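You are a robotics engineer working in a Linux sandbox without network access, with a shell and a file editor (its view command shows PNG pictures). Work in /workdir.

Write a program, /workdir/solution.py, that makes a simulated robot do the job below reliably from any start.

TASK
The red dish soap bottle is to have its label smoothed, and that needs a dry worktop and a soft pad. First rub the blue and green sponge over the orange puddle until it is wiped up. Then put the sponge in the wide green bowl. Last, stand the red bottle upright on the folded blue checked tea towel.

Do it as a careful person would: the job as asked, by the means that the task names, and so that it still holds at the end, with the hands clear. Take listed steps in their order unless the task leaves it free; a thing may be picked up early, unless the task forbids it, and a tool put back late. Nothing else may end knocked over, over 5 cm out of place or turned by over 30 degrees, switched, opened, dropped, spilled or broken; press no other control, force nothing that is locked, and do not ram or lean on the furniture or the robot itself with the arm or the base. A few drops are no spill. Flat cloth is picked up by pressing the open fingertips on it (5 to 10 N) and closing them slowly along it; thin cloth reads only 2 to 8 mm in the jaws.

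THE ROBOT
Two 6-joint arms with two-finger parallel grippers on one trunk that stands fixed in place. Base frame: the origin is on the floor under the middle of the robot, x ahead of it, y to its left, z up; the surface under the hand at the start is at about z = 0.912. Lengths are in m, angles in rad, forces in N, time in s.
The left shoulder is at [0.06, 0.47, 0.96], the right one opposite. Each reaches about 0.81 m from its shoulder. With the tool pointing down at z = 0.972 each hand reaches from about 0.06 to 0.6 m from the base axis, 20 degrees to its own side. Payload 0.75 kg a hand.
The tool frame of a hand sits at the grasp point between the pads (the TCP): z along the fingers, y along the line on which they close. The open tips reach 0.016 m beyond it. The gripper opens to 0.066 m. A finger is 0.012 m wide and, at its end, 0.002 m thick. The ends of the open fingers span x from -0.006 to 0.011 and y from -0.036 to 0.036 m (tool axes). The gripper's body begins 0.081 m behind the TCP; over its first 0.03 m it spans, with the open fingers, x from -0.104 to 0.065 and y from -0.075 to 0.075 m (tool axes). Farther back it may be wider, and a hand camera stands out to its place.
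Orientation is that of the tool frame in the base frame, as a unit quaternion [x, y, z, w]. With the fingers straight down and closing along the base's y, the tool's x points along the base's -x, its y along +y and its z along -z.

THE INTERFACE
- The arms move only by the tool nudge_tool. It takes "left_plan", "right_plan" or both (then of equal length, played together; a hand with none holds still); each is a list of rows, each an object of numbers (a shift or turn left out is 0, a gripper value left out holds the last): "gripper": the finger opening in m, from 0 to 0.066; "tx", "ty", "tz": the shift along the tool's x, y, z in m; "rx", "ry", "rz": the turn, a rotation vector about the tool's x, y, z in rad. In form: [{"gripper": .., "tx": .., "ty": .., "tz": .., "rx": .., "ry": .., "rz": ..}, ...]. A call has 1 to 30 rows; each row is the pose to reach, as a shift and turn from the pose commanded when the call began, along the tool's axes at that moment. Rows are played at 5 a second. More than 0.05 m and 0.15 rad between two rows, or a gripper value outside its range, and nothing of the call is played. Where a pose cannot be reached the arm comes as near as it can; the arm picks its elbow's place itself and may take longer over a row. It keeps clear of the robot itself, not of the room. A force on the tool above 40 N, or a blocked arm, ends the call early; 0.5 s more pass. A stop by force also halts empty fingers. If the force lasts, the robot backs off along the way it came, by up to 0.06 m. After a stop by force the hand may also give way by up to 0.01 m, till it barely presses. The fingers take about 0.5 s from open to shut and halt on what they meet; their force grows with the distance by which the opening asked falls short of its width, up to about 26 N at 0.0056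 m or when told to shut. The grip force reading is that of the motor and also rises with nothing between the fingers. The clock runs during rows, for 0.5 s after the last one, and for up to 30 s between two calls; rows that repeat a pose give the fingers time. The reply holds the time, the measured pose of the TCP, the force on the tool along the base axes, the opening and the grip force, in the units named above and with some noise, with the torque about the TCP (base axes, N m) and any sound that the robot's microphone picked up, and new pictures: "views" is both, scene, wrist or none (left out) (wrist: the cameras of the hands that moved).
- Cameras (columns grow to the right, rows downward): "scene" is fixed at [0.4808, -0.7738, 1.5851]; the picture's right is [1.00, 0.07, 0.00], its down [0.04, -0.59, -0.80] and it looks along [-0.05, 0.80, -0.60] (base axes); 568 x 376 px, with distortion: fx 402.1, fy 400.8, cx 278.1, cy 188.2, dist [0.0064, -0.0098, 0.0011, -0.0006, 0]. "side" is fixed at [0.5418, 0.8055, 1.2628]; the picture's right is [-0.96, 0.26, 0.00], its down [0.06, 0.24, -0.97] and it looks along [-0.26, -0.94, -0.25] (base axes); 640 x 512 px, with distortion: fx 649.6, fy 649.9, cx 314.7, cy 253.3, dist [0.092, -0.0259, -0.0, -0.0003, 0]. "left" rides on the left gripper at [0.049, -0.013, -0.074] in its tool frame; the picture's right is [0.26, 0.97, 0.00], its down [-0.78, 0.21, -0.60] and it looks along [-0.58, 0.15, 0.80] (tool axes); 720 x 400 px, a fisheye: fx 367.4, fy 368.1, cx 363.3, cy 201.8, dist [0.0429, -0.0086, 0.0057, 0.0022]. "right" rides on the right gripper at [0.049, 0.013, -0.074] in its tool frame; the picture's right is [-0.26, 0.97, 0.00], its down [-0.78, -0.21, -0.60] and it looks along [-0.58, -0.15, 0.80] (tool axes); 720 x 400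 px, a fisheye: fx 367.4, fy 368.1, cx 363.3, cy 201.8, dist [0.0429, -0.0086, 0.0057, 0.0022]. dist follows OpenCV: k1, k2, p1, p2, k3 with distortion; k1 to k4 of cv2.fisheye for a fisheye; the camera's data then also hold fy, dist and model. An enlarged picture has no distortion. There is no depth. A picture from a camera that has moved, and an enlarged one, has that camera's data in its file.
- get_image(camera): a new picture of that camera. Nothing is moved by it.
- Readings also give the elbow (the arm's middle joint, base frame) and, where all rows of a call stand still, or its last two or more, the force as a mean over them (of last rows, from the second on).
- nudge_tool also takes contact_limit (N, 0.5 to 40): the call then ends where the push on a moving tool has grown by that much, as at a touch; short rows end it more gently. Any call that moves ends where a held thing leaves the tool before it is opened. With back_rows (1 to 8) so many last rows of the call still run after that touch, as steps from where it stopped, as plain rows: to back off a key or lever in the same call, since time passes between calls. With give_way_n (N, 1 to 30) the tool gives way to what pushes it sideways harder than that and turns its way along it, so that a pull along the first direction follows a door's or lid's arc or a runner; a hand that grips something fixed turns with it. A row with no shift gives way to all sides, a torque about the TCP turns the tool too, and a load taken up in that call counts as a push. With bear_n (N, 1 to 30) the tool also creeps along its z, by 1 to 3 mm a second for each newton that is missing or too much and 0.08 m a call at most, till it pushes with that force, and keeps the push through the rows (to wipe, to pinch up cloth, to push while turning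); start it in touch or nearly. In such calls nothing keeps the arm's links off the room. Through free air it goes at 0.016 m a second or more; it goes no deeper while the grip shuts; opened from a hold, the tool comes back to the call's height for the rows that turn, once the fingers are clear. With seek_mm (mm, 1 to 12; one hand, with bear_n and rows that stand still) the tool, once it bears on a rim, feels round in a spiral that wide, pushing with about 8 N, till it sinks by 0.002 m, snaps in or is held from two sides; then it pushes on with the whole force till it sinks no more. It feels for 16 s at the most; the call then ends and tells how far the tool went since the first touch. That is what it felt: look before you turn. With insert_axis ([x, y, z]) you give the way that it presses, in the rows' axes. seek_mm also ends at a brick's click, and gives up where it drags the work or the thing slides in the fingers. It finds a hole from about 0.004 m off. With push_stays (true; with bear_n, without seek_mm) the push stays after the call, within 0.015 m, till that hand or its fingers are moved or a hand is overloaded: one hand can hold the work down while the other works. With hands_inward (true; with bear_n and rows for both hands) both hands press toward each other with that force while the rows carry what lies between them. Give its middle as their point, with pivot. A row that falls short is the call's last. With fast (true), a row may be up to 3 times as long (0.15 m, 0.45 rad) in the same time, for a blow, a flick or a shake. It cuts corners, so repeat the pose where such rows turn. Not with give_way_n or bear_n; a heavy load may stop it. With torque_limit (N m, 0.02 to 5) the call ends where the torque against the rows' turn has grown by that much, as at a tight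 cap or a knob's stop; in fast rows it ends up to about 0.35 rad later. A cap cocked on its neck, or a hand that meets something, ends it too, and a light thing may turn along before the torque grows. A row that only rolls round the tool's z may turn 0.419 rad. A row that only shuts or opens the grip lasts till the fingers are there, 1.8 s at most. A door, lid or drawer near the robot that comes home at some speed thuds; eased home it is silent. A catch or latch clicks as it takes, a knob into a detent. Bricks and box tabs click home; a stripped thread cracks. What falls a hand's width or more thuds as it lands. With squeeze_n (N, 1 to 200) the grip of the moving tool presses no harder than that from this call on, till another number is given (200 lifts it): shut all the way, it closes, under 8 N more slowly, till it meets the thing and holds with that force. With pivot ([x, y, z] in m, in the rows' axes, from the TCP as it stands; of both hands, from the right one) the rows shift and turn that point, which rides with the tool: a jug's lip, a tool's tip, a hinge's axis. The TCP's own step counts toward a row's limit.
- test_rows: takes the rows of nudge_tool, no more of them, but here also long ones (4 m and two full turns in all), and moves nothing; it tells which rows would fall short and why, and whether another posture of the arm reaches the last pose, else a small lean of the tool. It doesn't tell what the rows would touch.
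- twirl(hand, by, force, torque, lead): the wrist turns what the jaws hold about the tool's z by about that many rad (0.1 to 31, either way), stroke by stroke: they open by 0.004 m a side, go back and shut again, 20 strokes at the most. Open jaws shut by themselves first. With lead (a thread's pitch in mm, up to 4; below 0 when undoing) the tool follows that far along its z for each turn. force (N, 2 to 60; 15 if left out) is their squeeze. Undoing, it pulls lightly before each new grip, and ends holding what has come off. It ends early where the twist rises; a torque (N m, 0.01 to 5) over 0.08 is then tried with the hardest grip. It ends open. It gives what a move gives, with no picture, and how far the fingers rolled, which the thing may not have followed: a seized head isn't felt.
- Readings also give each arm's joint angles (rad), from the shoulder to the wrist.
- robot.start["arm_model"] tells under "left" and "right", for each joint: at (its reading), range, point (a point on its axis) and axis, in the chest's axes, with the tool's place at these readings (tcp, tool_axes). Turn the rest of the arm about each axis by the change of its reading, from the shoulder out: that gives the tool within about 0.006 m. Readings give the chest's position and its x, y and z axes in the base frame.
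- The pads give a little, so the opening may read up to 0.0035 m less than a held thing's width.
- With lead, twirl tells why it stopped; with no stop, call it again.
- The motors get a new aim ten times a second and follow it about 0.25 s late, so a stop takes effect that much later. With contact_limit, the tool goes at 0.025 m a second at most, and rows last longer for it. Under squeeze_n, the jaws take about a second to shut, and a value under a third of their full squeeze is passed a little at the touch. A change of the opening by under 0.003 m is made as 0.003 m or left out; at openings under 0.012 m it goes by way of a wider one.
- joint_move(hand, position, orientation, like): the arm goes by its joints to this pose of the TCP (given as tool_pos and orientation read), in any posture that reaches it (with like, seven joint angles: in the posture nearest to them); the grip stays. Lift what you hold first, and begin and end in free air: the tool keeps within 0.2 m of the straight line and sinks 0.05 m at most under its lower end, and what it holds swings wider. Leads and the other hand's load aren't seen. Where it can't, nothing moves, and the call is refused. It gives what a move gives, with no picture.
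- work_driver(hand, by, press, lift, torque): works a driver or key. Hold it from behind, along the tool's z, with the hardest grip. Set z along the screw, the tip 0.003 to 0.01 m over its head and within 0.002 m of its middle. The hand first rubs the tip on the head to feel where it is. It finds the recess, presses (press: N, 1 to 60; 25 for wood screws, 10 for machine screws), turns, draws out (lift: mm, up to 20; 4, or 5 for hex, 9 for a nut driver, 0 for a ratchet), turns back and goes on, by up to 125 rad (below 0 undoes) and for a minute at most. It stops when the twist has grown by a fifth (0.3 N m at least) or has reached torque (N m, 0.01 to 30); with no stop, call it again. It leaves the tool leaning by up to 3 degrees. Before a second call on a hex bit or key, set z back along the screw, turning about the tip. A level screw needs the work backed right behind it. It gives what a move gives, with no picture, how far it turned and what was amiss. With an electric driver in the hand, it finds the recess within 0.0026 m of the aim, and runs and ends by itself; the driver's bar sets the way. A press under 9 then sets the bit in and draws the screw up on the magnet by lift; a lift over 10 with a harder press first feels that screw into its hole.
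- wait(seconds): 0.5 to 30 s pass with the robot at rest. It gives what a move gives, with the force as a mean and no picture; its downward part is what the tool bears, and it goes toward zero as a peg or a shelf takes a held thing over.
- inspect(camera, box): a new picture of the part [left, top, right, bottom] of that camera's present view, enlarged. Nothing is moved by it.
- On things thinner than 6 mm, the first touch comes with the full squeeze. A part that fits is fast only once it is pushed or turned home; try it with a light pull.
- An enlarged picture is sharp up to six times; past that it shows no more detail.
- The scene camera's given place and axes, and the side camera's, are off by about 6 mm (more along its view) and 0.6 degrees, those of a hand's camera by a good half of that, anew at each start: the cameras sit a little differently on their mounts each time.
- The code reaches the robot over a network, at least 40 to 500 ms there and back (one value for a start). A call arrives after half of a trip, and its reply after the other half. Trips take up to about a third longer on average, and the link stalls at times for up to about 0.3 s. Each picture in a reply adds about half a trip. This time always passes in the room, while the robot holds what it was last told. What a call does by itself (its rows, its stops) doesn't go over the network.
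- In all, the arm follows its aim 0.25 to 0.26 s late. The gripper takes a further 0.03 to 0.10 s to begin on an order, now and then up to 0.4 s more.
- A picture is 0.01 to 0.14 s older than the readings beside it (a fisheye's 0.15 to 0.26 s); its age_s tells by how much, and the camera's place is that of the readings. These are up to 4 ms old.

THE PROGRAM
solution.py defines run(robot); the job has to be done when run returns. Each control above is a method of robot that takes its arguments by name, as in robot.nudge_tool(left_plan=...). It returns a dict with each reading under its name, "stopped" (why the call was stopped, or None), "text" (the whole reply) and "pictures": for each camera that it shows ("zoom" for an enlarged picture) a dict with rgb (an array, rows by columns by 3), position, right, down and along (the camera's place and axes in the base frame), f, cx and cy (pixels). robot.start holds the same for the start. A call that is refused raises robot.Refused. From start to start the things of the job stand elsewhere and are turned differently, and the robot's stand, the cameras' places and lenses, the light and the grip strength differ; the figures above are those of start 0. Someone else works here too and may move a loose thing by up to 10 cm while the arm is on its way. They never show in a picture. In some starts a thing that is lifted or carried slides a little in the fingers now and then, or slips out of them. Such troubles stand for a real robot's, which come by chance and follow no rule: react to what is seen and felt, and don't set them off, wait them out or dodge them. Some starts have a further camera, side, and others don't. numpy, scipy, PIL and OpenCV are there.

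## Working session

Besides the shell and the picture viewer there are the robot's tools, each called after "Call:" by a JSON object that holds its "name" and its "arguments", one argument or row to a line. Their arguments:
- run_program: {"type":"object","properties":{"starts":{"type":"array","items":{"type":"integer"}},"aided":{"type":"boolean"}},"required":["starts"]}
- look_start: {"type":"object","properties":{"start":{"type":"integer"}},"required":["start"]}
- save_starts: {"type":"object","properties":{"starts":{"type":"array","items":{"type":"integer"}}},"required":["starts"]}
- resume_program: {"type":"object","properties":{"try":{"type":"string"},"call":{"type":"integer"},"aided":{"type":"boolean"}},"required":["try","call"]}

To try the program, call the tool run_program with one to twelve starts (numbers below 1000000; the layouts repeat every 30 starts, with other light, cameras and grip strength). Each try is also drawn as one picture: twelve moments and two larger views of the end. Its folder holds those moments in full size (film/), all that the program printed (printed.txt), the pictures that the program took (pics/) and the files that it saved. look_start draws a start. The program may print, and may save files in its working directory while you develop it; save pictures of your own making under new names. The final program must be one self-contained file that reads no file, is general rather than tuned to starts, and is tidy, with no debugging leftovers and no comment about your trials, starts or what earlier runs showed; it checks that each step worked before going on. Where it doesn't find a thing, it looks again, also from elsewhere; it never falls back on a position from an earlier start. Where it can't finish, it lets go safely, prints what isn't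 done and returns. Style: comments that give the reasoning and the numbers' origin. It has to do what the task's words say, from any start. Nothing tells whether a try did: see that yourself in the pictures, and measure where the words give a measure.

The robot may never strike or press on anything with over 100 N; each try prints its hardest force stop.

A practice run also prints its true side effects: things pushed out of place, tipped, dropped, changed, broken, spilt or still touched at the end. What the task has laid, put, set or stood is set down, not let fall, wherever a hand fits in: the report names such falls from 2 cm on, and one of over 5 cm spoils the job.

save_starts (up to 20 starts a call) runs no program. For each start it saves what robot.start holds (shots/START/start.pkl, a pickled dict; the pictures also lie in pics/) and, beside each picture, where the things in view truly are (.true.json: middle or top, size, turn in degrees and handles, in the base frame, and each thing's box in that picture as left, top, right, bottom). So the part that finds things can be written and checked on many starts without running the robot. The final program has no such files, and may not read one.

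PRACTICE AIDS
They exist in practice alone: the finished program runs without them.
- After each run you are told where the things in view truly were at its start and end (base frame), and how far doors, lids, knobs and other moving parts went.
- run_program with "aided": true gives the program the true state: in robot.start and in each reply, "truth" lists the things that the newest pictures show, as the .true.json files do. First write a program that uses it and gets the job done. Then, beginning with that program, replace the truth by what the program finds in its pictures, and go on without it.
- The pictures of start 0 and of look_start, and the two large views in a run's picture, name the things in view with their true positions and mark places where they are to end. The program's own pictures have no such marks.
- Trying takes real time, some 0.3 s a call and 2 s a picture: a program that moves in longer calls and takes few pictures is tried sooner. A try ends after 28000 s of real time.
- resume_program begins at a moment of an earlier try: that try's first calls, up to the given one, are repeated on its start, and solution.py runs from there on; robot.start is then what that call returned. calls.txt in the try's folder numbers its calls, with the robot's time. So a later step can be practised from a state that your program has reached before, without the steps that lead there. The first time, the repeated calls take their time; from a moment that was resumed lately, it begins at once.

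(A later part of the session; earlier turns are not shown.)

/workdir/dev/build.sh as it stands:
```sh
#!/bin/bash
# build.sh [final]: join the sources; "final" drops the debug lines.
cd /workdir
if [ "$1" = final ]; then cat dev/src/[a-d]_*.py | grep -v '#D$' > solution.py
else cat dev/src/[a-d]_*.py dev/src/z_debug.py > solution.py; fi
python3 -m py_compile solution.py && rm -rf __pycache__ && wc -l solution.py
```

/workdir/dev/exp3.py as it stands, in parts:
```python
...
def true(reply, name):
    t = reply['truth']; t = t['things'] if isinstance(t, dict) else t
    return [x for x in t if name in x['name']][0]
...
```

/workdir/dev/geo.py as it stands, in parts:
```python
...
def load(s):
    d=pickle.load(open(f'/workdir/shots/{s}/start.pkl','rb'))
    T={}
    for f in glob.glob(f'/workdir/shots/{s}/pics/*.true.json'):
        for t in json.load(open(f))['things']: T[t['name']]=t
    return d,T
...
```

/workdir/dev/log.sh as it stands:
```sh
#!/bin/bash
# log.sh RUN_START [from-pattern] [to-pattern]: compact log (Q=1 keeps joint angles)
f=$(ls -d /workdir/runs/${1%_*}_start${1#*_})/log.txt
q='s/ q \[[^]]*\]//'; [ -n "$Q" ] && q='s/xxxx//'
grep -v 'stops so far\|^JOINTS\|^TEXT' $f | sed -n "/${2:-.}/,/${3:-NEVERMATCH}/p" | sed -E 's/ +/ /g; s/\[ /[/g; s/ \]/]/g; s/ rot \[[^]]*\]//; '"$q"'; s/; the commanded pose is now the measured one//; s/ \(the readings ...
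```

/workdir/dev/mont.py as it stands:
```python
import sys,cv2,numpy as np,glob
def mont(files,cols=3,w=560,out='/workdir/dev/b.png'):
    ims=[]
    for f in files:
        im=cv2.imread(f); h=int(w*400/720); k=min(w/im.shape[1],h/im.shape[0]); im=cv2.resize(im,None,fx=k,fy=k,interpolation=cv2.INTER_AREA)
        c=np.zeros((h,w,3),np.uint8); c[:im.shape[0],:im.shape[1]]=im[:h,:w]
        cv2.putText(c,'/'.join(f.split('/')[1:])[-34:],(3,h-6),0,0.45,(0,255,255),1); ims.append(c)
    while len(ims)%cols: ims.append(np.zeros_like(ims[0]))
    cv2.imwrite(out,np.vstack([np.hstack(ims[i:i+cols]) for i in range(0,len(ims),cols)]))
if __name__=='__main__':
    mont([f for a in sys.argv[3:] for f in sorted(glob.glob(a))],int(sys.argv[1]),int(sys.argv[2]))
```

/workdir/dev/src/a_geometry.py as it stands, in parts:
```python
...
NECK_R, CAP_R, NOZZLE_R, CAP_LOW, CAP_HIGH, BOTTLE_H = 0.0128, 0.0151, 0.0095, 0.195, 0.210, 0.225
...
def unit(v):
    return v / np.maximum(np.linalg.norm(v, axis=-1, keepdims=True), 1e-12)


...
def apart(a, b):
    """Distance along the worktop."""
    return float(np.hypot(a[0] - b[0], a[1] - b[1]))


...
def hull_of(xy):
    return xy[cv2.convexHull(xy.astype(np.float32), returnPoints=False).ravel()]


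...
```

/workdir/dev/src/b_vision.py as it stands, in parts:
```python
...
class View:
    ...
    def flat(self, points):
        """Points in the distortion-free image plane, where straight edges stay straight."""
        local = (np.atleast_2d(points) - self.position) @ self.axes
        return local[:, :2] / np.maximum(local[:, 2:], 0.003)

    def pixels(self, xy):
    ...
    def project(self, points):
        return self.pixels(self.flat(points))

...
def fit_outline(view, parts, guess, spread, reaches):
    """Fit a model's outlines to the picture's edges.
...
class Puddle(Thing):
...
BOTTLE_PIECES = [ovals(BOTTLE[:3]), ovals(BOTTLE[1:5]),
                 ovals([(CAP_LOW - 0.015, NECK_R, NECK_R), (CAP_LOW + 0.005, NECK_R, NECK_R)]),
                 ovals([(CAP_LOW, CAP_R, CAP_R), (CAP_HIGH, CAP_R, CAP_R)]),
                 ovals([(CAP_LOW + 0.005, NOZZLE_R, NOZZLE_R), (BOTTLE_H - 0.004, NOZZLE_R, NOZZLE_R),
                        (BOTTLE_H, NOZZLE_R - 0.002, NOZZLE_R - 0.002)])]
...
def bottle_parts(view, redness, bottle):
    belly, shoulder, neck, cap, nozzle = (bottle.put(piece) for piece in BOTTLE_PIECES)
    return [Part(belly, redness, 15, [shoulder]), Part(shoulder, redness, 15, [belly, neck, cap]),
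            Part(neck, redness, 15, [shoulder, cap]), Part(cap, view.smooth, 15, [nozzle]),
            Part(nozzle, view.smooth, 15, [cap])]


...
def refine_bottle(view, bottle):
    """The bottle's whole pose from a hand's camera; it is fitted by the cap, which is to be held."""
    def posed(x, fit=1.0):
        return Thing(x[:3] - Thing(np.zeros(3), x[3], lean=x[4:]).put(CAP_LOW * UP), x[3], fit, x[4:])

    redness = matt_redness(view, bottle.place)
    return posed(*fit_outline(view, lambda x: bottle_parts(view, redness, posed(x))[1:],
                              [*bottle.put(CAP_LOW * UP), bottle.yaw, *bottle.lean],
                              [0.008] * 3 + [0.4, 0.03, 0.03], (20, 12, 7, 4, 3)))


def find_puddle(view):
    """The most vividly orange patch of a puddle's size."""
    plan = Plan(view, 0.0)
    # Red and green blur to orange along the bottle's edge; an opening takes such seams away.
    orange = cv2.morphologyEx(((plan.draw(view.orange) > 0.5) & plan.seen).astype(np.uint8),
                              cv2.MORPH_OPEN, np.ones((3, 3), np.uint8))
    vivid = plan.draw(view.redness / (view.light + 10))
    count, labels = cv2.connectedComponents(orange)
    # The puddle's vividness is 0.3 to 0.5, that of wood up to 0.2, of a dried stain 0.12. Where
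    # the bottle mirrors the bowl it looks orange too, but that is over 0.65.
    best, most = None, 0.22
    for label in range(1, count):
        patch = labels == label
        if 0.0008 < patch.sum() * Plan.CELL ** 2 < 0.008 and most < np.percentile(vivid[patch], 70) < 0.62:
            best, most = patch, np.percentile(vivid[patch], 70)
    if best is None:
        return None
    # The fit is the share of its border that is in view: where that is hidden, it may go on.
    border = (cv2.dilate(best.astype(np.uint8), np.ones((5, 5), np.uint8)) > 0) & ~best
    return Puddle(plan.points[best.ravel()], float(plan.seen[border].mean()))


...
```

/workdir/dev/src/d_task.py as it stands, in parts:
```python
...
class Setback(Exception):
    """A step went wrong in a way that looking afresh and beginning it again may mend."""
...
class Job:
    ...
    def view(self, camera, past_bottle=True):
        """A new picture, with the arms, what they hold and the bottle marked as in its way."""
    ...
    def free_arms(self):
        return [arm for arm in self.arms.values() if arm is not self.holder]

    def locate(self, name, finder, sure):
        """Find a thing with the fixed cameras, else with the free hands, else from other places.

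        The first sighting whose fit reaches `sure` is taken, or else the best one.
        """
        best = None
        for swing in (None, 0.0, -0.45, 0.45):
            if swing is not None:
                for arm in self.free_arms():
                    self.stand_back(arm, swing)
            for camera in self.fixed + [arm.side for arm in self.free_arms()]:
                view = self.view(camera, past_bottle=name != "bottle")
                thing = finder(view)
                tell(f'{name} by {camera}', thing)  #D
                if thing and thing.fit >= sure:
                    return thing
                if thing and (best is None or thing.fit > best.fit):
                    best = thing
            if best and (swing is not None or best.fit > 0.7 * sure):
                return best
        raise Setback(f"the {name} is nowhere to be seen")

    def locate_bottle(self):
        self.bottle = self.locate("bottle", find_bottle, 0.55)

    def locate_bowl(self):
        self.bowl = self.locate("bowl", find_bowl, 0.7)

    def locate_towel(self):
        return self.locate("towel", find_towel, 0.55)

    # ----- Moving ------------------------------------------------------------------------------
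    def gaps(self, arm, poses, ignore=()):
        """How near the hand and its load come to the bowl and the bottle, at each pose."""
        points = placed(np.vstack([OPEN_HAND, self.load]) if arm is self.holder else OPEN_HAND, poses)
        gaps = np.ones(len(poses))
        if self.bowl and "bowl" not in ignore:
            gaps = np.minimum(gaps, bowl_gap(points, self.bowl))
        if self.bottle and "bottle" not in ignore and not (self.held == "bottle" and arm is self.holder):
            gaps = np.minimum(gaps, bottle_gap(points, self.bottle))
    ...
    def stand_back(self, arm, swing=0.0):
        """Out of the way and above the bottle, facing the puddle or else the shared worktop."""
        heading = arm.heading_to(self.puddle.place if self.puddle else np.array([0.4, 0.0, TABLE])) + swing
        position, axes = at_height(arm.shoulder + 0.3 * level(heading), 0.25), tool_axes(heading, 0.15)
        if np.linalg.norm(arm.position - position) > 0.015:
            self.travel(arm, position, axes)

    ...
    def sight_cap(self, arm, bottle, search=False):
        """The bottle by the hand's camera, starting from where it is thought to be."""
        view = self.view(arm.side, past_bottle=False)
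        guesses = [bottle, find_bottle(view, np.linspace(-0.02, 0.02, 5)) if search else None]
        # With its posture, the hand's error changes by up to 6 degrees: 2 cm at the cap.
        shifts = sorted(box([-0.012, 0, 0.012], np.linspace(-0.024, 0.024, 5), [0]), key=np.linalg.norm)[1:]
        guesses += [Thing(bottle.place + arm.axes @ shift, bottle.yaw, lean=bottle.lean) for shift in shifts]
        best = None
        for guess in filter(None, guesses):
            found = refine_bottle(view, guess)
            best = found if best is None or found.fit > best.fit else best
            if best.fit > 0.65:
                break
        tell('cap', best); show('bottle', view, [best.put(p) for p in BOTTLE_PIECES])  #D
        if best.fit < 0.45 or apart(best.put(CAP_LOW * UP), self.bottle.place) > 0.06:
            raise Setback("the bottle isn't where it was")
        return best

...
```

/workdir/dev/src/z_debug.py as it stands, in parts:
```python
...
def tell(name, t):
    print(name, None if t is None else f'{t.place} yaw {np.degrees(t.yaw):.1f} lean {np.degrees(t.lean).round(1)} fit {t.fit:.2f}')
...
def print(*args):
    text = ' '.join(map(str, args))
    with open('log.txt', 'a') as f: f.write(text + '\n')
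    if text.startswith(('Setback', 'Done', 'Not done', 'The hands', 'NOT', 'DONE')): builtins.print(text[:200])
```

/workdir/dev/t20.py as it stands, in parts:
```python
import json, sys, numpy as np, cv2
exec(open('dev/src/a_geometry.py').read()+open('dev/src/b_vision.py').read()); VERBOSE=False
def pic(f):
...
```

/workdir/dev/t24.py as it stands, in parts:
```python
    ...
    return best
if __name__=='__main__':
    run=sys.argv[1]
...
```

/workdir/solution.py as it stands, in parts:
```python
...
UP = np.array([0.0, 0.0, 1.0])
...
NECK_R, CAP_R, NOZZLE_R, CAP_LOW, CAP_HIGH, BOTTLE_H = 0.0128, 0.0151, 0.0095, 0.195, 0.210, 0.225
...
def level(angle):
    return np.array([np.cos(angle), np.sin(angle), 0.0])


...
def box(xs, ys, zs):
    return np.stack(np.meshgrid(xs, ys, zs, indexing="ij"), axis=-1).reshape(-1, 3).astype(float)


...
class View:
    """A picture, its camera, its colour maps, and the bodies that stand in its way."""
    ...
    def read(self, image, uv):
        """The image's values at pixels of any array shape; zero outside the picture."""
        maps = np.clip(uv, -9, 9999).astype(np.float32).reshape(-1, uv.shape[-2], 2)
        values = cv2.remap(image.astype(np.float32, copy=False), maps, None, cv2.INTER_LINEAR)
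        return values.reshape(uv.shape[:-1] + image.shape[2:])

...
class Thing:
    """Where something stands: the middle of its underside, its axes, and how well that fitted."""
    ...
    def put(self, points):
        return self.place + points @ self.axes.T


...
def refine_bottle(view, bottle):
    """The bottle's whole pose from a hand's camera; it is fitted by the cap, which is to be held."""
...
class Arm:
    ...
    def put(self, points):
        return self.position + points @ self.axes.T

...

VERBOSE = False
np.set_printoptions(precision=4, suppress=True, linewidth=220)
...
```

```bash
cd /workdir && ls runs/031_start429 | head -30; cat dev/moved.py; ls runs/031_start429/pics | head; cat runs/031_start429/printed.txt | head
```

```text
calls.txt
dbg_01_puddle.jpg
dbg_02_sponge.jpg
dbg_03_sponge.jpg
dbg_04_sponge.jpg
dbg_05_sponge.jpg
dbg_06_dirt.jpg
dbg_07_dirt.jpg
dbg_08_dirt.jpg
dbg_09_dirt.jpg
dbg_10_inbowl.jpg
dbg_11_bottle.jpg
dbg_12_bottle.jpg
dbg_13_bottle.jpg
dbg_14_bottle.jpg
film
film.png
log.txt
pics
printed.txt
solution.py
import sys,re,glob,numpy as np
for d in sorted(sum((glob.glob(f'/workdir/runs/{p}_start*') for p in sys.argv[1:]),[])):
    try: L=open(d+'/log.txt').read().split('\n')
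    except FileNotFoundError: continue
    out=[]
    for name in ('bottle','sponge','bowl','towel'):
        P=[]
        for l in L:
            if name=='bottle' and l.startswith('gripped'): break
            if name=='sponge' and l.startswith('lanes'): break
            m=re.match(name+r' (?:by \w+|first) \[\s*(\S+)\s+(\S+).*fit (\S+)',l)
            if m and float(m[3])>0.5: P.append([float(m[1]),float(m[2])])
        P=np.array(P)
        if len(P): out.append(f'{name} {1000*np.linalg.norm(P-P[0],axis=1).max():.0f}')
    print(d.split('/')[-1],*out)
000_left.json
000_left.png
000_right.json
000_right.png
000_scene.json
000_scene.png
000_side.json
000_side.png
004_scene.json
004_scene.png
Done: the puddle is wiped up, the sponge is in the bowl, and the bottle stands on the towel.
```

```bash
cd /workdir && ls shots | tr '\n' ' '; ls shots/9 shots/9/pics; cat shots/9/pics/000_scene.true.json | head -c 1500
```

```text
0 1 10 11 12 13 14 15 16 17 18 19 2 20 21 22 23 24 25 26 27 28 29 3 30 31 32 33 34 35 36 37 38 39 4 5 6 7 8 9 shots/9:
pics
start.pkl

shots/9/pics:
000_left.json
000_left.png
000_left.true.json
000_right.json
000_right.png
000_right.true.json
000_scene.json
000_scene.png
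000_scene.true.json
000_side.json
000_side.png
000_side.true.json
{"time_s": 0.0, "things": [{"name": "block sponge", "centre": [0.306, -0.244, 0.928], "corners": [[0.359, -0.252, 0.915], [0.334, -0.198, 0.915], [0.253, -0.236, 0.929], [0.278, -0.29, 0.915]], "top_z": 0.944, "box": [210, 148, 244, 184]}, {"name": "pasta bowl", "centre": [0.6, -0.15, 0.934], "size": [0.23, 0.226, 0.045], "yaw": -90.0, "tilt": 0, "foot_top_z": [0.912, 0.957], "box": [115, 212, 216, 303]}, {"name": "dish soap squeeze bottle", "centre": [0.531, 0.086, 1.024], "size": [0.078, 0.05, 0.225], "yaw": -10.0, "tilt": 0, "foot_top_z": [0.912, 1.137], "box": [244, 252, 281, 317]}, {"name": "tea towel", "centre": [0.468, 0.3, 0.915], "corners": [[0.597, 0.457, 0.913], [0.369, 0.472, 0.914], [0.343, 0.142, 0.913], [0.574, 0.13, 0.913]], "top_z": 0.928, "own_corners": [[0.343, 0.142, 0.913], [0.348, 0.143, 0.915], [0.347, 0.15, 0.916], [0.347, 0.155, 0.918]], "lies_open": 0.26, "box": [267, 259, 459, 382]}, {"name": "dishwasher program dial", "centre": [0.285, -0.345, 0.795], "handles": [[0.282, -0.345, 0.795]], "moves": "turns", "axis": [1.0, 0.0, 0.0], "pivot": [0.296, -0.345, 0.795], "now": 0.0, "shut_open": [0.0, 240.0]}]}
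```

```bash
cd /workdir && cat > dev/errs.py <<'E'
import re,glob,json,numpy as np,collections
def truth(n):
    T={}
    for f in glob.glob(f'shots/{n%30}/pics/*.true.json'):
        for t in json.load(open(f))['things']:
            if t['name']=='tea towel': T['towel']=np.mean(t['corners'],0)[:2]
            if 'soap' in t['name']: T['bottle']=np.array(t['centre'][:2])
    return T
E=collections.defaultdict(list)
for d in sum((glob.glob(f'runs/{p}_start*') for p in ('022','023','024','031')),[]):
    n=int(d.split('start')[1]); T=truth(n); gripped=False
    for l in open(d+'/log.txt'):
        if l.startswith('gripped'): gripped=True
        m=re.match(r'(towel|bottle) by (\w+) \[\s*(\S+)\s+(\S+).*fit (\S+)',l)
        if m and not (m[1]=='bottle' and gripped):
            cam='hand' if m[2] in('left','right') else m[2]
            E[m[1],cam,min(int(float(m[5])*10),8)].append(np.linalg.norm(np.array([float(m[3]),float(m[4])])-T[m[1]]))
for k in sorted(E): e=np.array(E[k])*1000; print(k,len(e),'med %.0f p90 %.0f max %.0f'%(np.median(e),np.percentile(e,90),e.max()))
E
python3 dev/errs.py
```

```text
('bottle', 'hand', 6) 3 med 46 p90 52 max 54
('bottle', 'hand', 7) 2 med 46 p90 46 max 46
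('bottle', 'hand', 8) 1 med 46 p90 46 max 46
('bottle', 'scene', 4) 10 med 11 p90 14 max 20
('bottle', 'scene', 5) 6 med 11 p90 23 max 26
('bottle', 'scene', 6) 28 med 6 p90 17 max 34
('bottle', 'scene', 7) 96 med 7 p90 16 max 29
('bottle', 'scene', 8) 97 med 10 p90 14 max 23
('bottle', 'side', 7) 3 med 16 p90 29 max 33
('bottle', 'side', 8) 13 med 4 p90 12 max 12
('towel', 'hand', 2) 7 med 59 p90 78 max 105
('towel', 'hand', 3) 10 med 42 p90 73 max 106
('towel', 'hand', 4) 18 med 27 p90 47 max 109
('towel', 'hand', 5) 11 med 23 p90 29 max 37
('towel', 'hand', 6) 10 med 9 p90 41 max 74
('towel', 'hand', 7) 4 med 35 p90 43 max 43
('towel', 'scene', 3) 14 med 8 p90 15 max 18
('towel', 'scene', 4) 25 med 10 p90 14 max 15
('towel', 'scene', 5) 52 med 10 p90 18 max 21
('towel', 'scene', 6) 83 med 11 p90 18 max 24
('towel', 'scene', 7) 21 med 10 p90 16 max 18
('towel', 'scene', 8) 27 med 10 p90 20 max 21
('towel', 'side', 2) 4 med 7 p90 9 max 9
('towel', 'side', 3) 1 med 14 p90 14 max 14
('towel', 'side', 4) 13 med 10 p90 18 max 18
('towel', 'side', 5) 15 med 8 p90 15 max 18
('towel', 'side', 6) 9 med 4 p90 10 max 18
('towel', 'side', 7) 3 med 12 p90 17 max 18
```

```bash
cd /workdir && dev/log.sh 031_425 "standing the" | grep -v '^ \[' | head -30; python3 dev/mont.py 3 660 runs/031_start425/dbg_{09,10,11,12,13,14}_bottle.jpg; grep -h '^cap \[' runs/02[234]_*/log.txt runs/031_*/log.txt | awk '{print $NF}' | sort | uniq -c | head -20
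```

```text
===== standing the bottle on the towel
bottle by scene [0.4702 0.0759 0.912] yaw 63.1 fit 0.69
towel by scene [0.426 0.292 0.912] yaw 88.0 fit 0.69
bowl by scene [0.557 -0.1554 0.912] fit 1.00
plan left [0.4702 0.0759] -> [0.426 0.292] 1.22 r 0.569 -> 0.407
cap [0.4646 0.0812 0.907] yaw 54.8 lean [-2.9 2.8] fit 0.66
cap [0.4821 0.0886 0.9102] yaw 50.8 lean [-2.8 1.9] fit 0.56
 back 0.09 miss [-7.9 9.7 5.]
cap [0.4777 0.09 0.9117] yaw 47.2 lean [-2.1 2.2] fit 0.48
 back 0.04 miss [-1.8 -1.9 -0.7]
cap [0.4801 0.0896 0.912] yaw 55.4 lean [-2.3 0.7] fit 0.51
 back 0.0 miss [0.1 -2.8 -2.1]
cap [0.4819 0.0884 0.9119] yaw 67.4 lean [-2.7 0.5] fit 0.47
 back 0.0 miss [-3.5 -0.1 0.4]
cap [0.4806 0.0885 0.9119] yaw 68.0 lean [-2.7 0.8] fit 0.44
Setback: the bottle isn't where it was.
bottle by scene [0.4703 0.0759 0.912] yaw 63.0 fit 0.69
towel by scene [0.426 0.292 0.912] yaw 88.0 fit 0.69
bowl by scene [0.557 -0.1555 0.912] fit 1.00
plan left [0.4703 0.0759] -> [0.426 0.292] 1.22 r 0.569 -> 0.407
cap [0.4663 0.0794 0.9073] yaw 54.3 lean [-3.2 2.6] fit 0.66
cap [0.4819 0.0886 0.9104] yaw 52.3 lean [-2.8 2.1] fit 0.58
 back 0.09 miss [-9.7 12.8 4.9]
cap [0.4755 0.0884 0.912] yaw 56.7 lean [-2.6 2.8] fit 0.51
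 back 0.04 miss [-2.1 -4.2 -2.8]
cap [0.4728 0.089 0.9126] yaw 63.2 lean [-2.4 3.] fit 0.48
 back 0.0 miss [-1.2 -2.3 0.2]
cap [0.4736 0.0884 0.9122] yaw 67.0 lean [-2.7 2.7] fit 0.47
 back 0.0 miss [-1.3 -1. -1.8]
gripped [0.4878 0.0956 0.912] yaw 54.3 fit 0.45
      1 0.44
      2 0.47
      2 0.48
      2 0.51
      1 0.55
      1 0.56
      1 0.57
      3 0.58
      1 0.59
      3 0.60
      3 0.61
      2 0.62
      8 0.63
      6 0.64
      5 0.65
      8 0.66
     13 0.67
     16 0.68
     16 0.69
     15 0.70
```

View /workdir/dev/b.png

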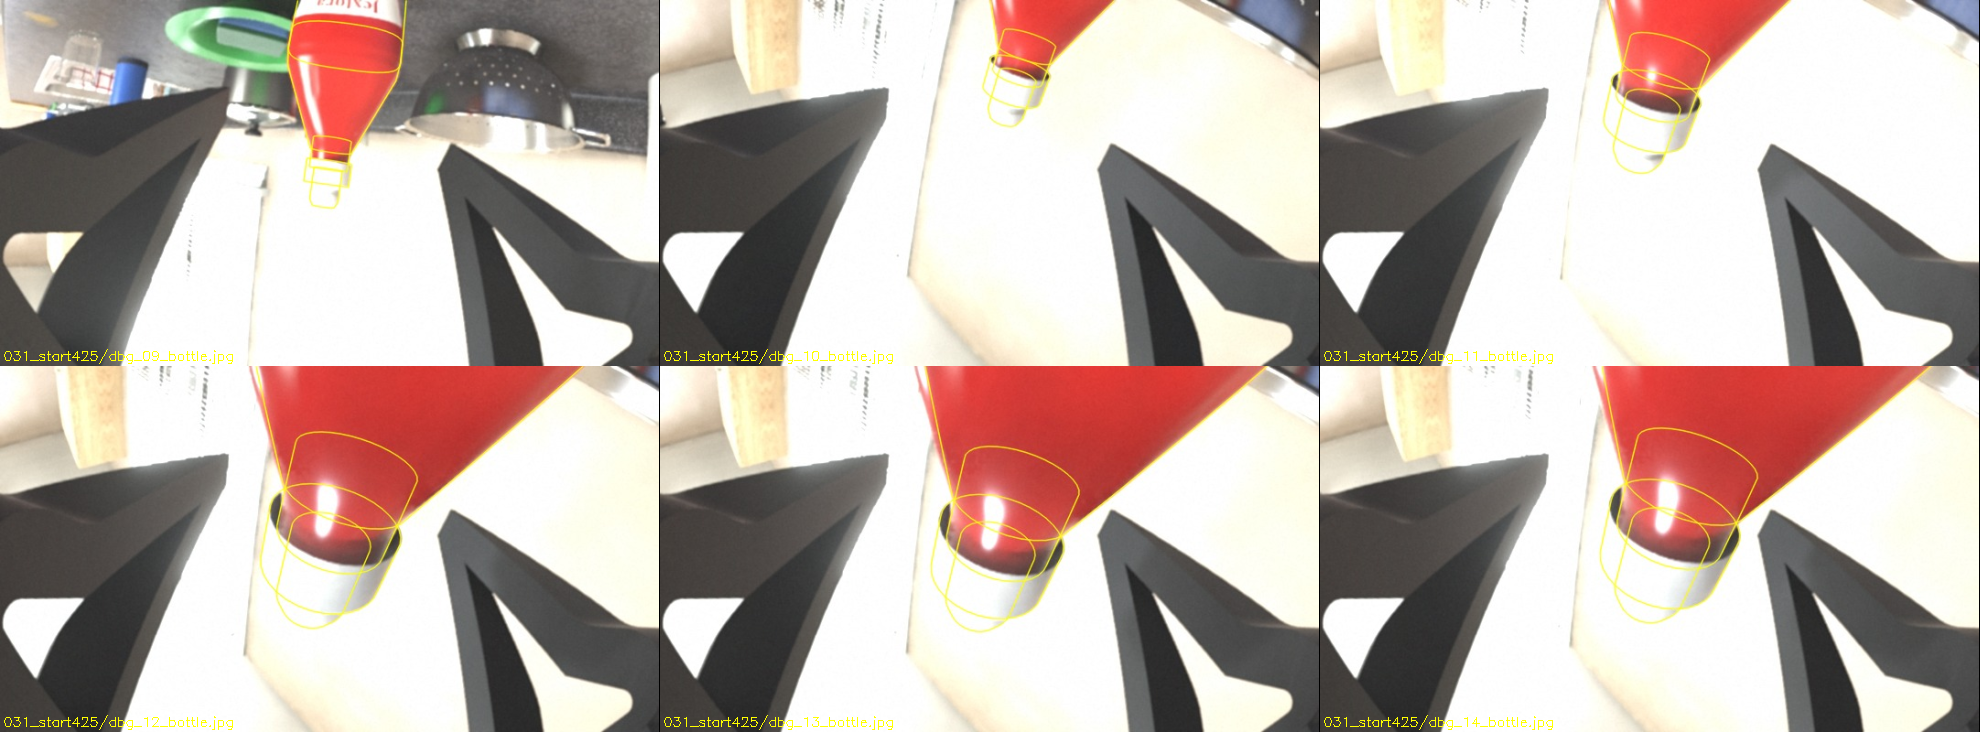

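```bash
cd /workdir && dev/build.sh && cat > dev/wrongcap.py <<'E'
import sys,re,glob,json,os,numpy as np
from PIL import Image
from multiprocessing import Pool
src=open('/workdir/solution.py').read().split('VERBOSE = False')[0]
src='\n'.join(l for l in src.split('\n') if not l.endswith('#D'))
exec(src)
def load(f):
    j=json.load(open(f[:-4]+'.json')); j['rgb']=np.array(Image.open(f).convert('RGB')); return j
def job(d):
    rng=np.random.default_rng(1); out=[]
    caps=[re.match(r'cap \[\s*(\S+)\s+(\S+)\s+(\S+?)\s*\] yaw (\S+) lean \[\s*(\S+)\s+(\S+?)\s*\] fit (\S+)',l) for l in open(d+'/log.txt')]
    caps=[[float(x) for x in m.groups()] for m in caps if m][:4]
    pics=sorted(glob.glob(d+'/pics/*_left.png')+glob.glob(d+'/pics/*_right.png'))
    c=caps[1]; b=Thing(c[:3],np.radians(c[3]),lean=np.radians(c[4:6]))
    n=0
    for f in pics[-14:]:
        p=load(f)
        if p['along'][2]<0.2: continue
        v=View(p); good=refine_bottle(v,b)
        if good.fit<0.5: continue
        n+=1
        if n>3: break
        dist=np.linalg.norm(good.put(CAP_LOW*UP)-v.position)
        for k in range(3):
            a=rng.uniform(0,6.28); r=rng.uniform(.03,.1); g=good.place+r*level(a)
            if np.linalg.norm(g+CAP_LOW*UP-v.position)<0.07: continue
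            side=v.axes[:,0]
            best=None
            for s in box([-0.012,0,0.012],np.linspace(-.024,.024,5),[0]):
                t=refine_bottle(v,Thing(g+s[0]*UP+s[1]*side,good.yaw,lean=good.lean))
                if best is None or t.fit>best.fit: best=t
            out.append((dist,r,best.fit,np.linalg.norm(best.put(CAP_LOW*UP)-good.put(CAP_LOW*UP))))
    return out
if __name__=='__main__':
    with Pool(os.cpu_count()) as P: R=np.array(sum(P.map(job,glob.glob('/workdir/runs/031_*')),[]))
    np.set_printoptions(precision=3,suppress=True)
    W=R[R[:,3]>0.012]; print(len(R),len(W)); print(W[np.argsort(-W[:,2])][:30])
E
nproc; time OMP_NUM_THREADS=1 python3 dev/wrongcap.py
```

```text
1491 solution.py
2
85 79
[[0.167 0.068 0.833 0.083]
 [0.077 0.068 0.786 0.073]
 [0.167 0.059 0.762 0.04 ]
 [0.12  0.068 0.739 0.056]
 [0.113 0.068 0.73  0.072]
 [0.116 0.059 0.713 0.087]
 [0.116 0.068 0.712 0.087]
 [0.165 0.096 0.65  0.09 ]
 [0.12  0.059 0.644 0.059]
 [0.12  0.032 0.635 0.032]
 [0.113 0.059 0.6   0.073]
 [0.166 0.096 0.558 0.095]
 [0.16  0.097 0.554 0.084]
 [0.075 0.059 0.534 0.054]
 [0.089 0.058 0.523 0.075]
 [0.075 0.068 0.491 0.073]
 [0.085 0.058 0.48  0.089]
 [0.084 0.058 0.472 0.074]
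 [0.173 0.096 0.468 0.08 ]
 [0.091 0.096 0.465 0.072]
 [0.17  0.097 0.459 0.069]
 [0.17  0.097 0.458 0.099]
 [0.077 0.059 0.429 0.048]
 [0.077 0.058 0.427 0.075]
 [0.17  0.06  0.425 0.048]
 [0.089 0.058 0.421 0.076]
 [0.076 0.058 0.388 0.087]
 [0.091 0.068 0.375 0.055]
 [0.17  0.06  0.371 0.042]
 [0.113 0.097 0.367 0.082]]
real	1m4.295s
user	2m2.032s
sys	0m0.178s
```

```bash
cd /workdir && python3 - <<'E'
p='dev/src/b_vision.py'; s=open(p).read()
old=s[s.index('    return posed(*fit_outline(view, lambda x: bottle_parts(view, redness, posed(x))[1:],'):s.index('def find_puddle')]
new='''    found = posed(*fit_outline(view, lambda x: bottle_parts(view, redness, posed(x))[1:],
                               [*bottle.put(CAP_LOW * UP), bottle.yaw, *bottle.lean],
                               [0.008] * 3 + [0.4, 0.03, 0.03], (20, 12, 7, 4, 3)))
    # Other things have edges too, so the neck has to be red, but for the third that may gleam.
    neck = found.put(box([-0.006, 0, 0.006], [-0.006, 0, 0.006], CAP_LOW - np.linspace(0.007, 0.022, 4)))
    print('red', view.read(view.red, view.project(neck)[None]).mean())  #D
    found.fit *= min(1.0, 1.5 * view.read(view.red, view.project(neck)[None]).mean())
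    return found


'''
open(p,'w').write(s.replace(old,new))
E
dev/build.sh; sed -i 's/if good.fit<0.5: continue/if good.fit<0.4: continue/; s/^        dist=np/        neck=good.put(box([-0.006, 0, 0.006], [-0.006, 0, 0.006], CAP_LOW - np.linspace(0.007, 0.022, 4))); print(f[-32:], round(good.fit,2), v.read(v.red, v.project(neck)[None]).mean().round(2))\n        dist=np/' dev/wrongcap.py;  OMP_NUM_THREADS=1 python3 dev/wrongcap.py
```

```text
1496 solution.py
s/031_start422/pics/082_left.png 0.71 0.71
s/031_start422/pics/104_left.png 0.86 0.82
s/031_start422/pics/106_left.png 0.76 0.8
s/031_start426/pics/080_left.png 0.79 0.66
s/031_start426/pics/083_left.png 0.72 0.71
/031_start431/pics/077_right.png 0.77 0.89
/031_start431/pics/079_right.png 0.69 0.83
/031_start431/pics/082_right.png 0.67 0.83
s/031_start425/pics/081_left.png 0.4 1.0
s/031_start425/pics/083_left.png 0.51 1.0
s/031_start425/pics/086_left.png 0.53 0.94
/031_start428/pics/087_right.png 0.77 0.75
/031_start428/pics/089_right.png 0.8 0.7
/031_start428/pics/092_right.png 0.68 0.73
s/031_start420/pics/080_left.png 0.85 0.83
s/031_start420/pics/082_left.png 0.8 0.81
s/031_start420/pics/085_left.png 0.58 0.81
/031_start423/pics/097_right.png 0.59 0.86
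/031_start423/pics/100_right.png 0.56 0.86
/031_start423/pics/102_right.png 0.57 0.81
s/031_start421/pics/085_left.png 0.87 0.94
s/031_start421/pics/087_left.png 0.8 0.92
s/031_start421/pics/090_left.png 0.77 0.94
/031_start424/pics/084_right.png 0.71 1.0
/031_start424/pics/086_right.png 0.75 0.97
/031_start424/pics/089_right.png 0.66 0.94
/031_start427/pics/078_right.png 0.76 0.93
/031_start427/pics/080_right.png 0.77 0.85
/031_start427/pics/083_right.png 0.79 0.83
s/031_start429/pics/107_left.png 0.68 0.53
s/031_start429/pics/109_left.png 0.76 0.7
s/031_start429/pics/111_left.png 0.67 0.82
86 80
[[0.167 0.059 0.762 0.04 ]
 [0.116 0.059 0.713 0.087]
 [0.166 0.096 0.558 0.095]
 [0.089 0.058 0.523 0.075]
 [0.085 0.058 0.48  0.089]
 [0.173 0.096 0.468 0.08 ]
 [0.084 0.058 0.457 0.046]
 [0.091 0.096 0.456 0.074]
 [0.12  0.059 0.447 0.046]
 [0.116 0.068 0.435 0.073]
 [0.12  0.032 0.435 0.013]
 [0.077 0.058 0.427 0.075]
 [0.17  0.06  0.425 0.048]
 [0.113 0.059 0.424 0.074]
 [0.089 0.058 0.421 0.076]
 [0.113 0.032 0.418 0.026]
 [0.17  0.06  0.371 0.042]
 [0.165 0.096 0.358 0.113]
 [0.077 0.059 0.356 0.062]
 [0.113 0.059 0.348 0.058]
 [0.175 0.096 0.296 0.088]
 [0.12  0.068 0.289 0.038]
 [0.112 0.032 0.203 0.033]
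 [0.16  0.06  0.124 0.052]
 [0.091 0.032 0.122 0.037]
 [0.173 0.06  0.024 0.033]
 [0.077 0.068 0.014 0.046]
 [0.175 0.06  0.014 0.034]
 [0.091 0.06  0.012 0.03 ]
 [0.085 0.062 0.012 0.036]]
```

```bash
cd /workdir && python3 - <<'E'
s=open('dev/wrongcap.py').read()
s=s.replace("; print(f[-32:], round(good.fit,2), v.read(v.red, v.project(neck)[None]).mean().round(2))","")
s=s.replace("            out.append(","""            if best.fit>0.4 and np.linalg.norm(best.put(CAP_LOW*UP)-good.put(CAP_LOW*UP))>0.012:
                im=v.rgb[:,:,::-1].copy()
                for bb in BOTTLE_PIECES:
                    h=hull_of(v.flat(best.put(bb))); h2=np.roll(h,-1,0)
                    uv=v.pixels((h[:,None]+(h2-h)[:,None]*np.linspace(0,1,8)[:,None]).reshape(-1,2))
                    cv2.polylines(im,[np.clip(uv*16,-3e4,3e4).astype(np.int32)],True,(255,128,0),2,cv2.LINE_AA,4)
                cv2.imwrite(f'/workdir/dev/wrong_{best.fit:.3f}.jpg',im)
            out.append(""")
open('dev/wrongcap.py','w').write(s)
E
rm -f dev/wrong_*.jpg; OMP_NUM_THREADS=1 python3 dev/wrongcap.py >/dev/null; python3 dev/mont.py 4 480 $(ls -r dev/wrong_*.jpg | head -16)
```

```text
(no output)
```

View /workdir/dev/b.png

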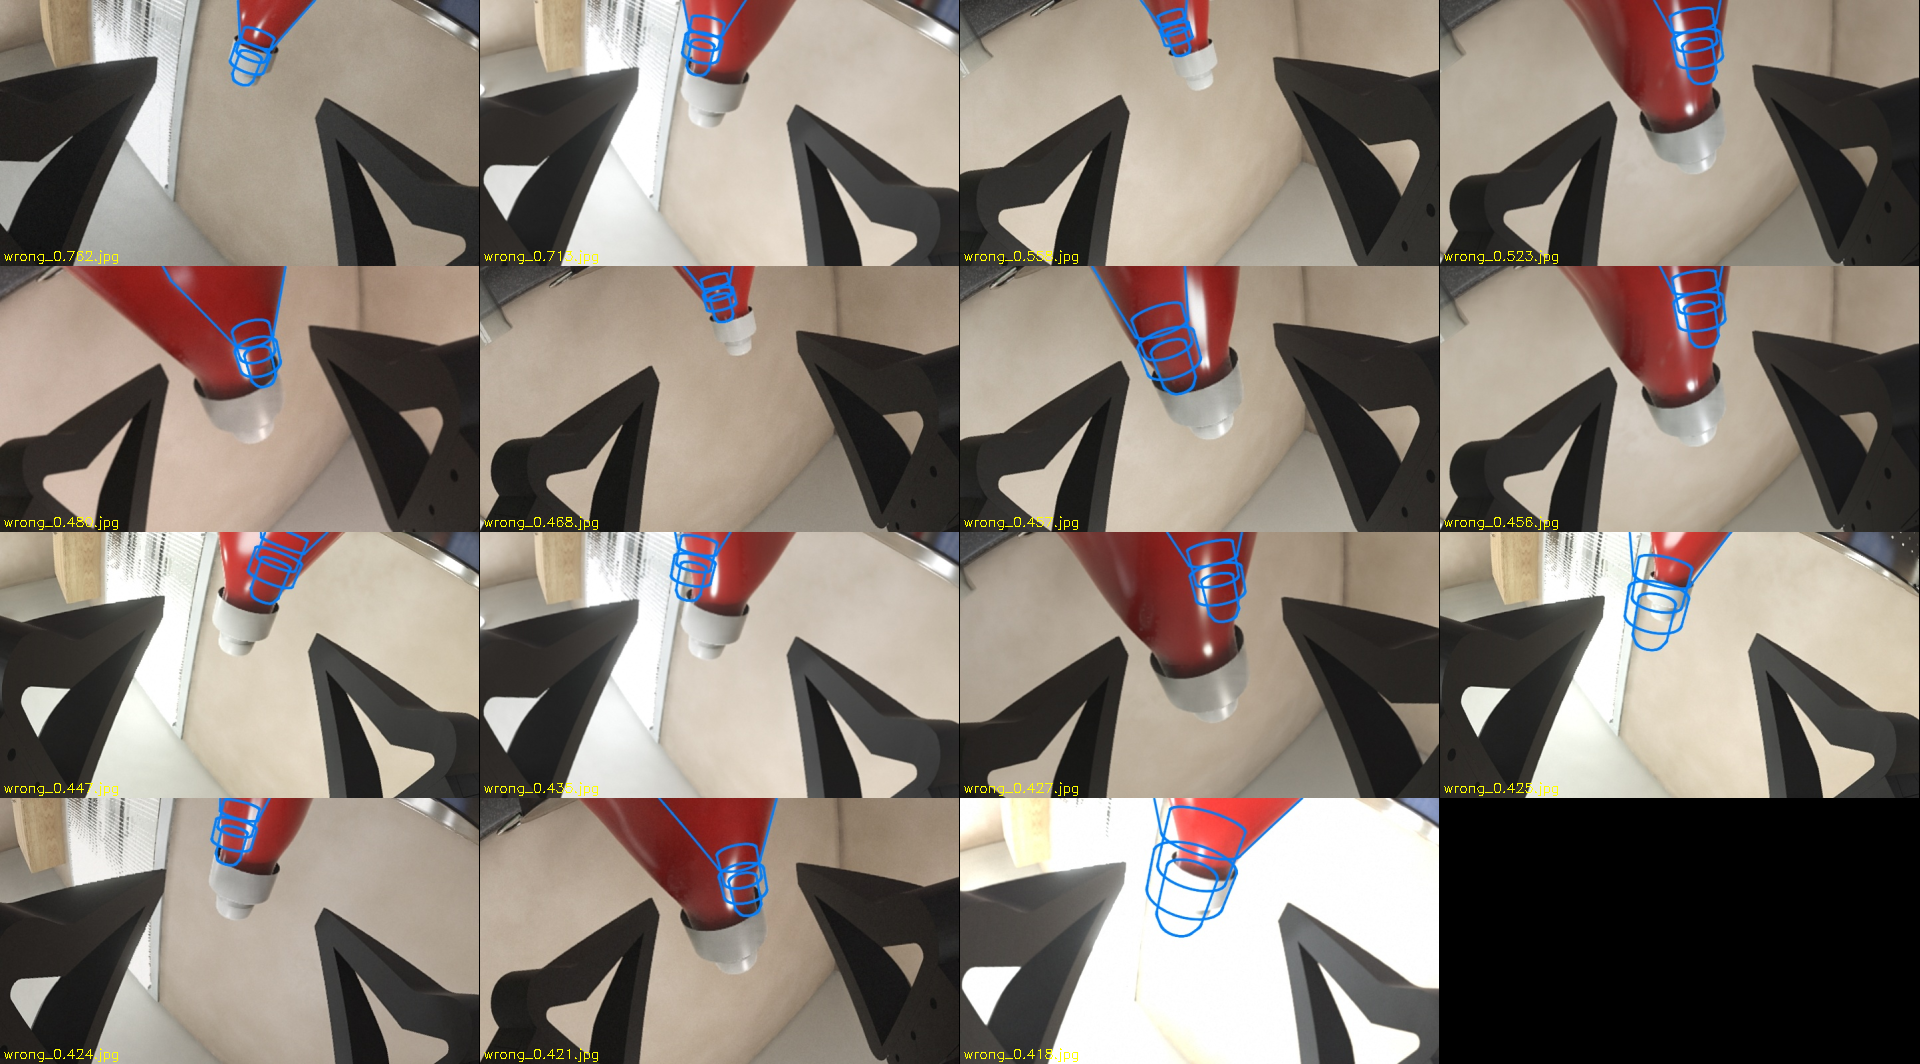

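```bash
cd /workdir && python3 - <<'E'
p='dev/src/b_vision.py'; s=open(p).read()
old=s[s.index('    # Other things have edges too, so the neck has to be red'):s.index('def find_puddle')]
new='''    across = unit(np.cross(found.place - view.position, UP)) @ found.axes

    def red_at(offsets, heights):
        points = found.put(box(offsets, heights, [0.0]) @ [across, UP, UP])
        return view.read(view.red, view.project(points)[None]).mean()

    # Other edges may fit too. So the neck has to be red, though half of it may gleam, and the
    # ground round the cap must not be.
    neck = red_at(np.linspace(-0.009, 0.009, 5), CAP_LOW - np.linspace(0.007, 0.022, 4))
    beside = red_at([-CAP_R - 0.006, CAP_R + 0.006], np.linspace(CAP_LOW, BOTTLE_H, 4))
    found.fit *= min(1.0, 2 * neck) * max(0.0, 1 - 3 * beside)
    print('red', neck, beside) if found.fit > 0.3 else 0  #D
    return found


'''
open(p,'w').write(s.replace(old,new))
E
dev/build.sh; rm -f dev/wrong_*.jpg; sed -i 's/^        neck=good.*/        print(round(good.fit,2),end=" ")/' dev/wrongcap.py; OMP_NUM_THREADS=1 python3 dev/wrongcap.py
```

```text
1504 solution.py
0.71 0.86 0.76 0.8 0.72 0.77 0.69 0.67 0.4 0.51 0.53 0.77 0.8 0.68 0.85 0.8 0.58 0.59 0.56 0.57 0.87 0.8 0.77 0.71 0.75 0.66 0.76 0.77 0.79 0.85 0.76 0.67 86 80
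[[0.167 0.059 0.762 0.04 ]
 [0.12  0.032 0.44  0.021]
 [0.17  0.06  0.425 0.048]
 [0.113 0.032 0.418 0.026]
 [0.091 0.096 0.41  0.097]
 [0.17  0.06  0.371 0.042]
 [0.077 0.059 0.293 0.083]
 [0.116 0.059 0.271 0.053]
 [0.084 0.058 0.256 0.06 ]
 [0.12  0.059 0.208 0.063]
 [0.112 0.032 0.205 0.033]
 [0.16  0.06  0.186 0.052]
 [0.089 0.058 0.174 0.064]
 [0.116 0.068 0.172 0.062]
 [0.113 0.059 0.158 0.042]
 [0.091 0.032 0.154 0.034]
 [0.077 0.058 0.116 0.073]
 [0.166 0.096 0.114 0.095]
 [0.113 0.059 0.086 0.041]
 [0.089 0.058 0.082 0.043]
 [0.165 0.096 0.062 0.095]
 [0.175 0.097 0.033 0.078]
 [0.173 0.096 0.028 0.098]
 [0.18  0.06  0.022 0.055]
 [0.175 0.096 0.019 0.098]
 [0.111 0.06  0.017 0.058]
 [0.11  0.062 0.016 0.054]
 [0.173 0.06  0.015 0.033]
 [0.077 0.062 0.015 0.031]
 [0.091 0.06  0.014 0.03 ]]
```

```bash
cd /workdir && python3 - <<'E'
p='dev/src/d_task.py'; s=open(p).read()
old=s[s.index('    def locate(self, name, finder, sure):'):s.index('    # ----- Moving')]
new='''    def locate(self, name, finder, sure):
        """Find a thing with the fixed cameras, else with the free hands, else from other places.

        The first sighting whose fit reaches `sure` is taken, or else the best one. A camera that
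        has been matched to the hand is good to 2 cm, any other only to 5 cm and so counts less.
        """
        best, most = None, 0.0
        for swing in (None, 0.0, -0.45, 0.45):
            if swing is not None:
                for arm in self.free_arms():
                    self.stand_back(arm, swing)
            for camera in self.fixed + [arm.side for arm in self.free_arms()]:
                thing = finder(self.view(camera, past_bottle=name != "bottle"))
                tell(f'{name} by {camera}', thing)  #D
                worth = thing.fit * (0.6 if self.shift and camera not in self.shift else 1.0) if thing else 0.0
                if worth >= sure:
                    return thing
                if worth > most:
                    best, most = thing, worth
            if best and (swing is not None or most > 0.7 * sure):
                return best
        raise Setback(f"the {name} is nowhere to be seen")

    # A wrong fit scores under 0.3. The bowl's is near 1; arms often hide half of the other two.
    def locate_bowl(self):
        self.bowl = self.locate("bowl", find_bowl, 0.7)

    def locate_bottle(self):
        self.bottle = self.locate("bottle", find_bottle, 0.5)

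    def locate_towel(self):
        return self.locate("towel", find_towel, 0.42)

'''
s=s.replace(old,new)
s=s.replace('''        if best.fit < 0.45 or apart(best.put(CAP_LOW * UP), self.bottle.place) > 0.06:''','''        # Against a bright wall the white cap has no edge, which halves the fit.
        if best.fit < 0.4 or apart(best.put(CAP_LOW * UP), self.bottle.place) > 0.06:''')
open(p,'w').write(s)
E
dev/log.sh 031_422 "putting the" "standing the"; dev/log.sh 031_422 | grep -n 'sponge in\|^sponge 0'; tail -3 runs/031_start422/calls.txt; ls runs/031_start422/pics | tr '\n' ' ' | sed 's/[0-9a-z_]*.json //g'
```

```text
===== putting the sponge in the bowl
bowl by scene [0.5462 -0.1678 0.912] fit 1.00
bottle by scene [0.5204 0.0313 0.912] yaw 108.9 fit 0.67
 travel right route 1 gap 0.026 wanted 0.023
 [62.2 r] p [0.3867 -0.2657 0.971] err [1. 1.9 5.4] F [-9.4, -4.7, -1.9] w 0.0374 g 5.0 
bowl by scene [0.5462 -0.1678 0.912] fit 1.00
 [63.9 r] p [0.3854 -0.268 1.0062] err [-0.3 -0.4 -1.4] F [3.2, 0.8, -7.1] w 0.0374 g 4.4 
 [66.8 r] p [0.5116 -0.1882 1.0083] err [-0.7 0.7 0.7] F [-15.0, -9.7, -4.8] w 0.0374 g 4.9 
bowl by scene [0.547 -0.1669 0.912] fit 1.00
 [69.0 r] p [0.5467 -0.1682 0.9749] err [-0.3 -1.3 -0.7] F [-16.5, -8.8, -2.1] w 0.0374 g 4.8 
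 [70.5 r] p [0.5463 -0.1687 0.9612] err [-0.4 -0.5 -1.4] F [2.3, 0.4, 5.4] w 0.0374 g 5.0 
 [72.3 r] p [0.546 -0.1683 0.9605] err [-0.3 0.4 -0.7] F [-1.1, 0.3, 3.8] w 0.0659 g 0.0 
 [74.2 r] p [0.5487 -0.1683 0.9853] err [2. -0.1 -9.3] F [0.9, 1.1, -8.3] w 0.0659 g 0.1 
 [75.7 r] p [0.5477 -0.1684 0.995] err [1. -0.2 0.4] F [2.1, 1.8, -8.0] w 0.0659 g 0.1 
 [77.5 r] p [0.548 -0.1681 0.9967] err [0.3 0.3 1.7] F [2.0, 1.0, -7.1] w 0.038 g 0.2 
 [80.1 r] p [0.5481 -0.1676 0.9971] err [0.1 0.5 0.4] F [4.7, 2.5, 3.3] w 0.0659 g 0.0 
 [82.3 r] p [0.5256 -0.1819 1.0625] err [-0. -0.2 0.6] F [4.3, 3.6, -5.3] w 0.0659 g 0.1 
 [85.4 r] p [0.2183 -0.2183 1.1643] err [-3.3 -1.1 2.3] F [1.6, 1.4, -7.6] w 0.0659 g 0.0 
bowl by scene [0.5463 -0.1679 0.912] fit 1.00
blue in bowl scene 0.0016398164
===== standing the bottle on the towel
20:sponge 0.07 miss [3.5 5.6 0.5] [0.3041 -0.265 0.9155] yaw -1.8 lean [-3.3 1.5] fit 1.00
22:sponge 0.041 miss [0.9 2.7 0.5] [0.3057 -0.2628 0.916] yaw -1.8 lean [-3.4 1.5] fit 1.00
24:sponge in [-0.0019 0.0013 0.0068] [0.3101 -0.2753 0.913] yaw -0.3 lean [-3.2 1.2] fit 1.00
41:===== putting the sponge in the bowl
146 197.1 s nudge_tool
147 197.1 s get_image
148 197.3 s get_image
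000_left.png 000_right.png 000_scene.png 000_side.png 004_scene.png 005_scene.png 006_scene.png 007_scene.png 009_right.png 012_scene.png 013_scene.png 014_scene.png 016_right.png 019_right.png 021_right.png 024_right.png 027_scene.png 028_scene.png 036_left.png 037_right.png 044_scene.png 045_left.png 046_scene.png 047_scene.png 049_scene.png 052_scene.png 053_right.png 055_right.png 067_scene.png 068_scene.png 069_scene.png 070_scene.png 071_scene.png 073_left.png 077_left.png 079_left.png 082_left.png 084_scene.png 094_scene.png 096_scene.png 097_scene.png 098_scene.png 100_left.png 104_left.png 106_left.png 108_left.png 110_left.png 113_left.png 115_left.png 117_left.png 119_scene.png 126_scene.png 128_scene.png 129_scene.png 130_scene.png 132_left.png 135_left.png 138_left.png 140_left.png 142_left.png 144_scene.png 161_scene.png 169_scene.png 170_scene.png 
```

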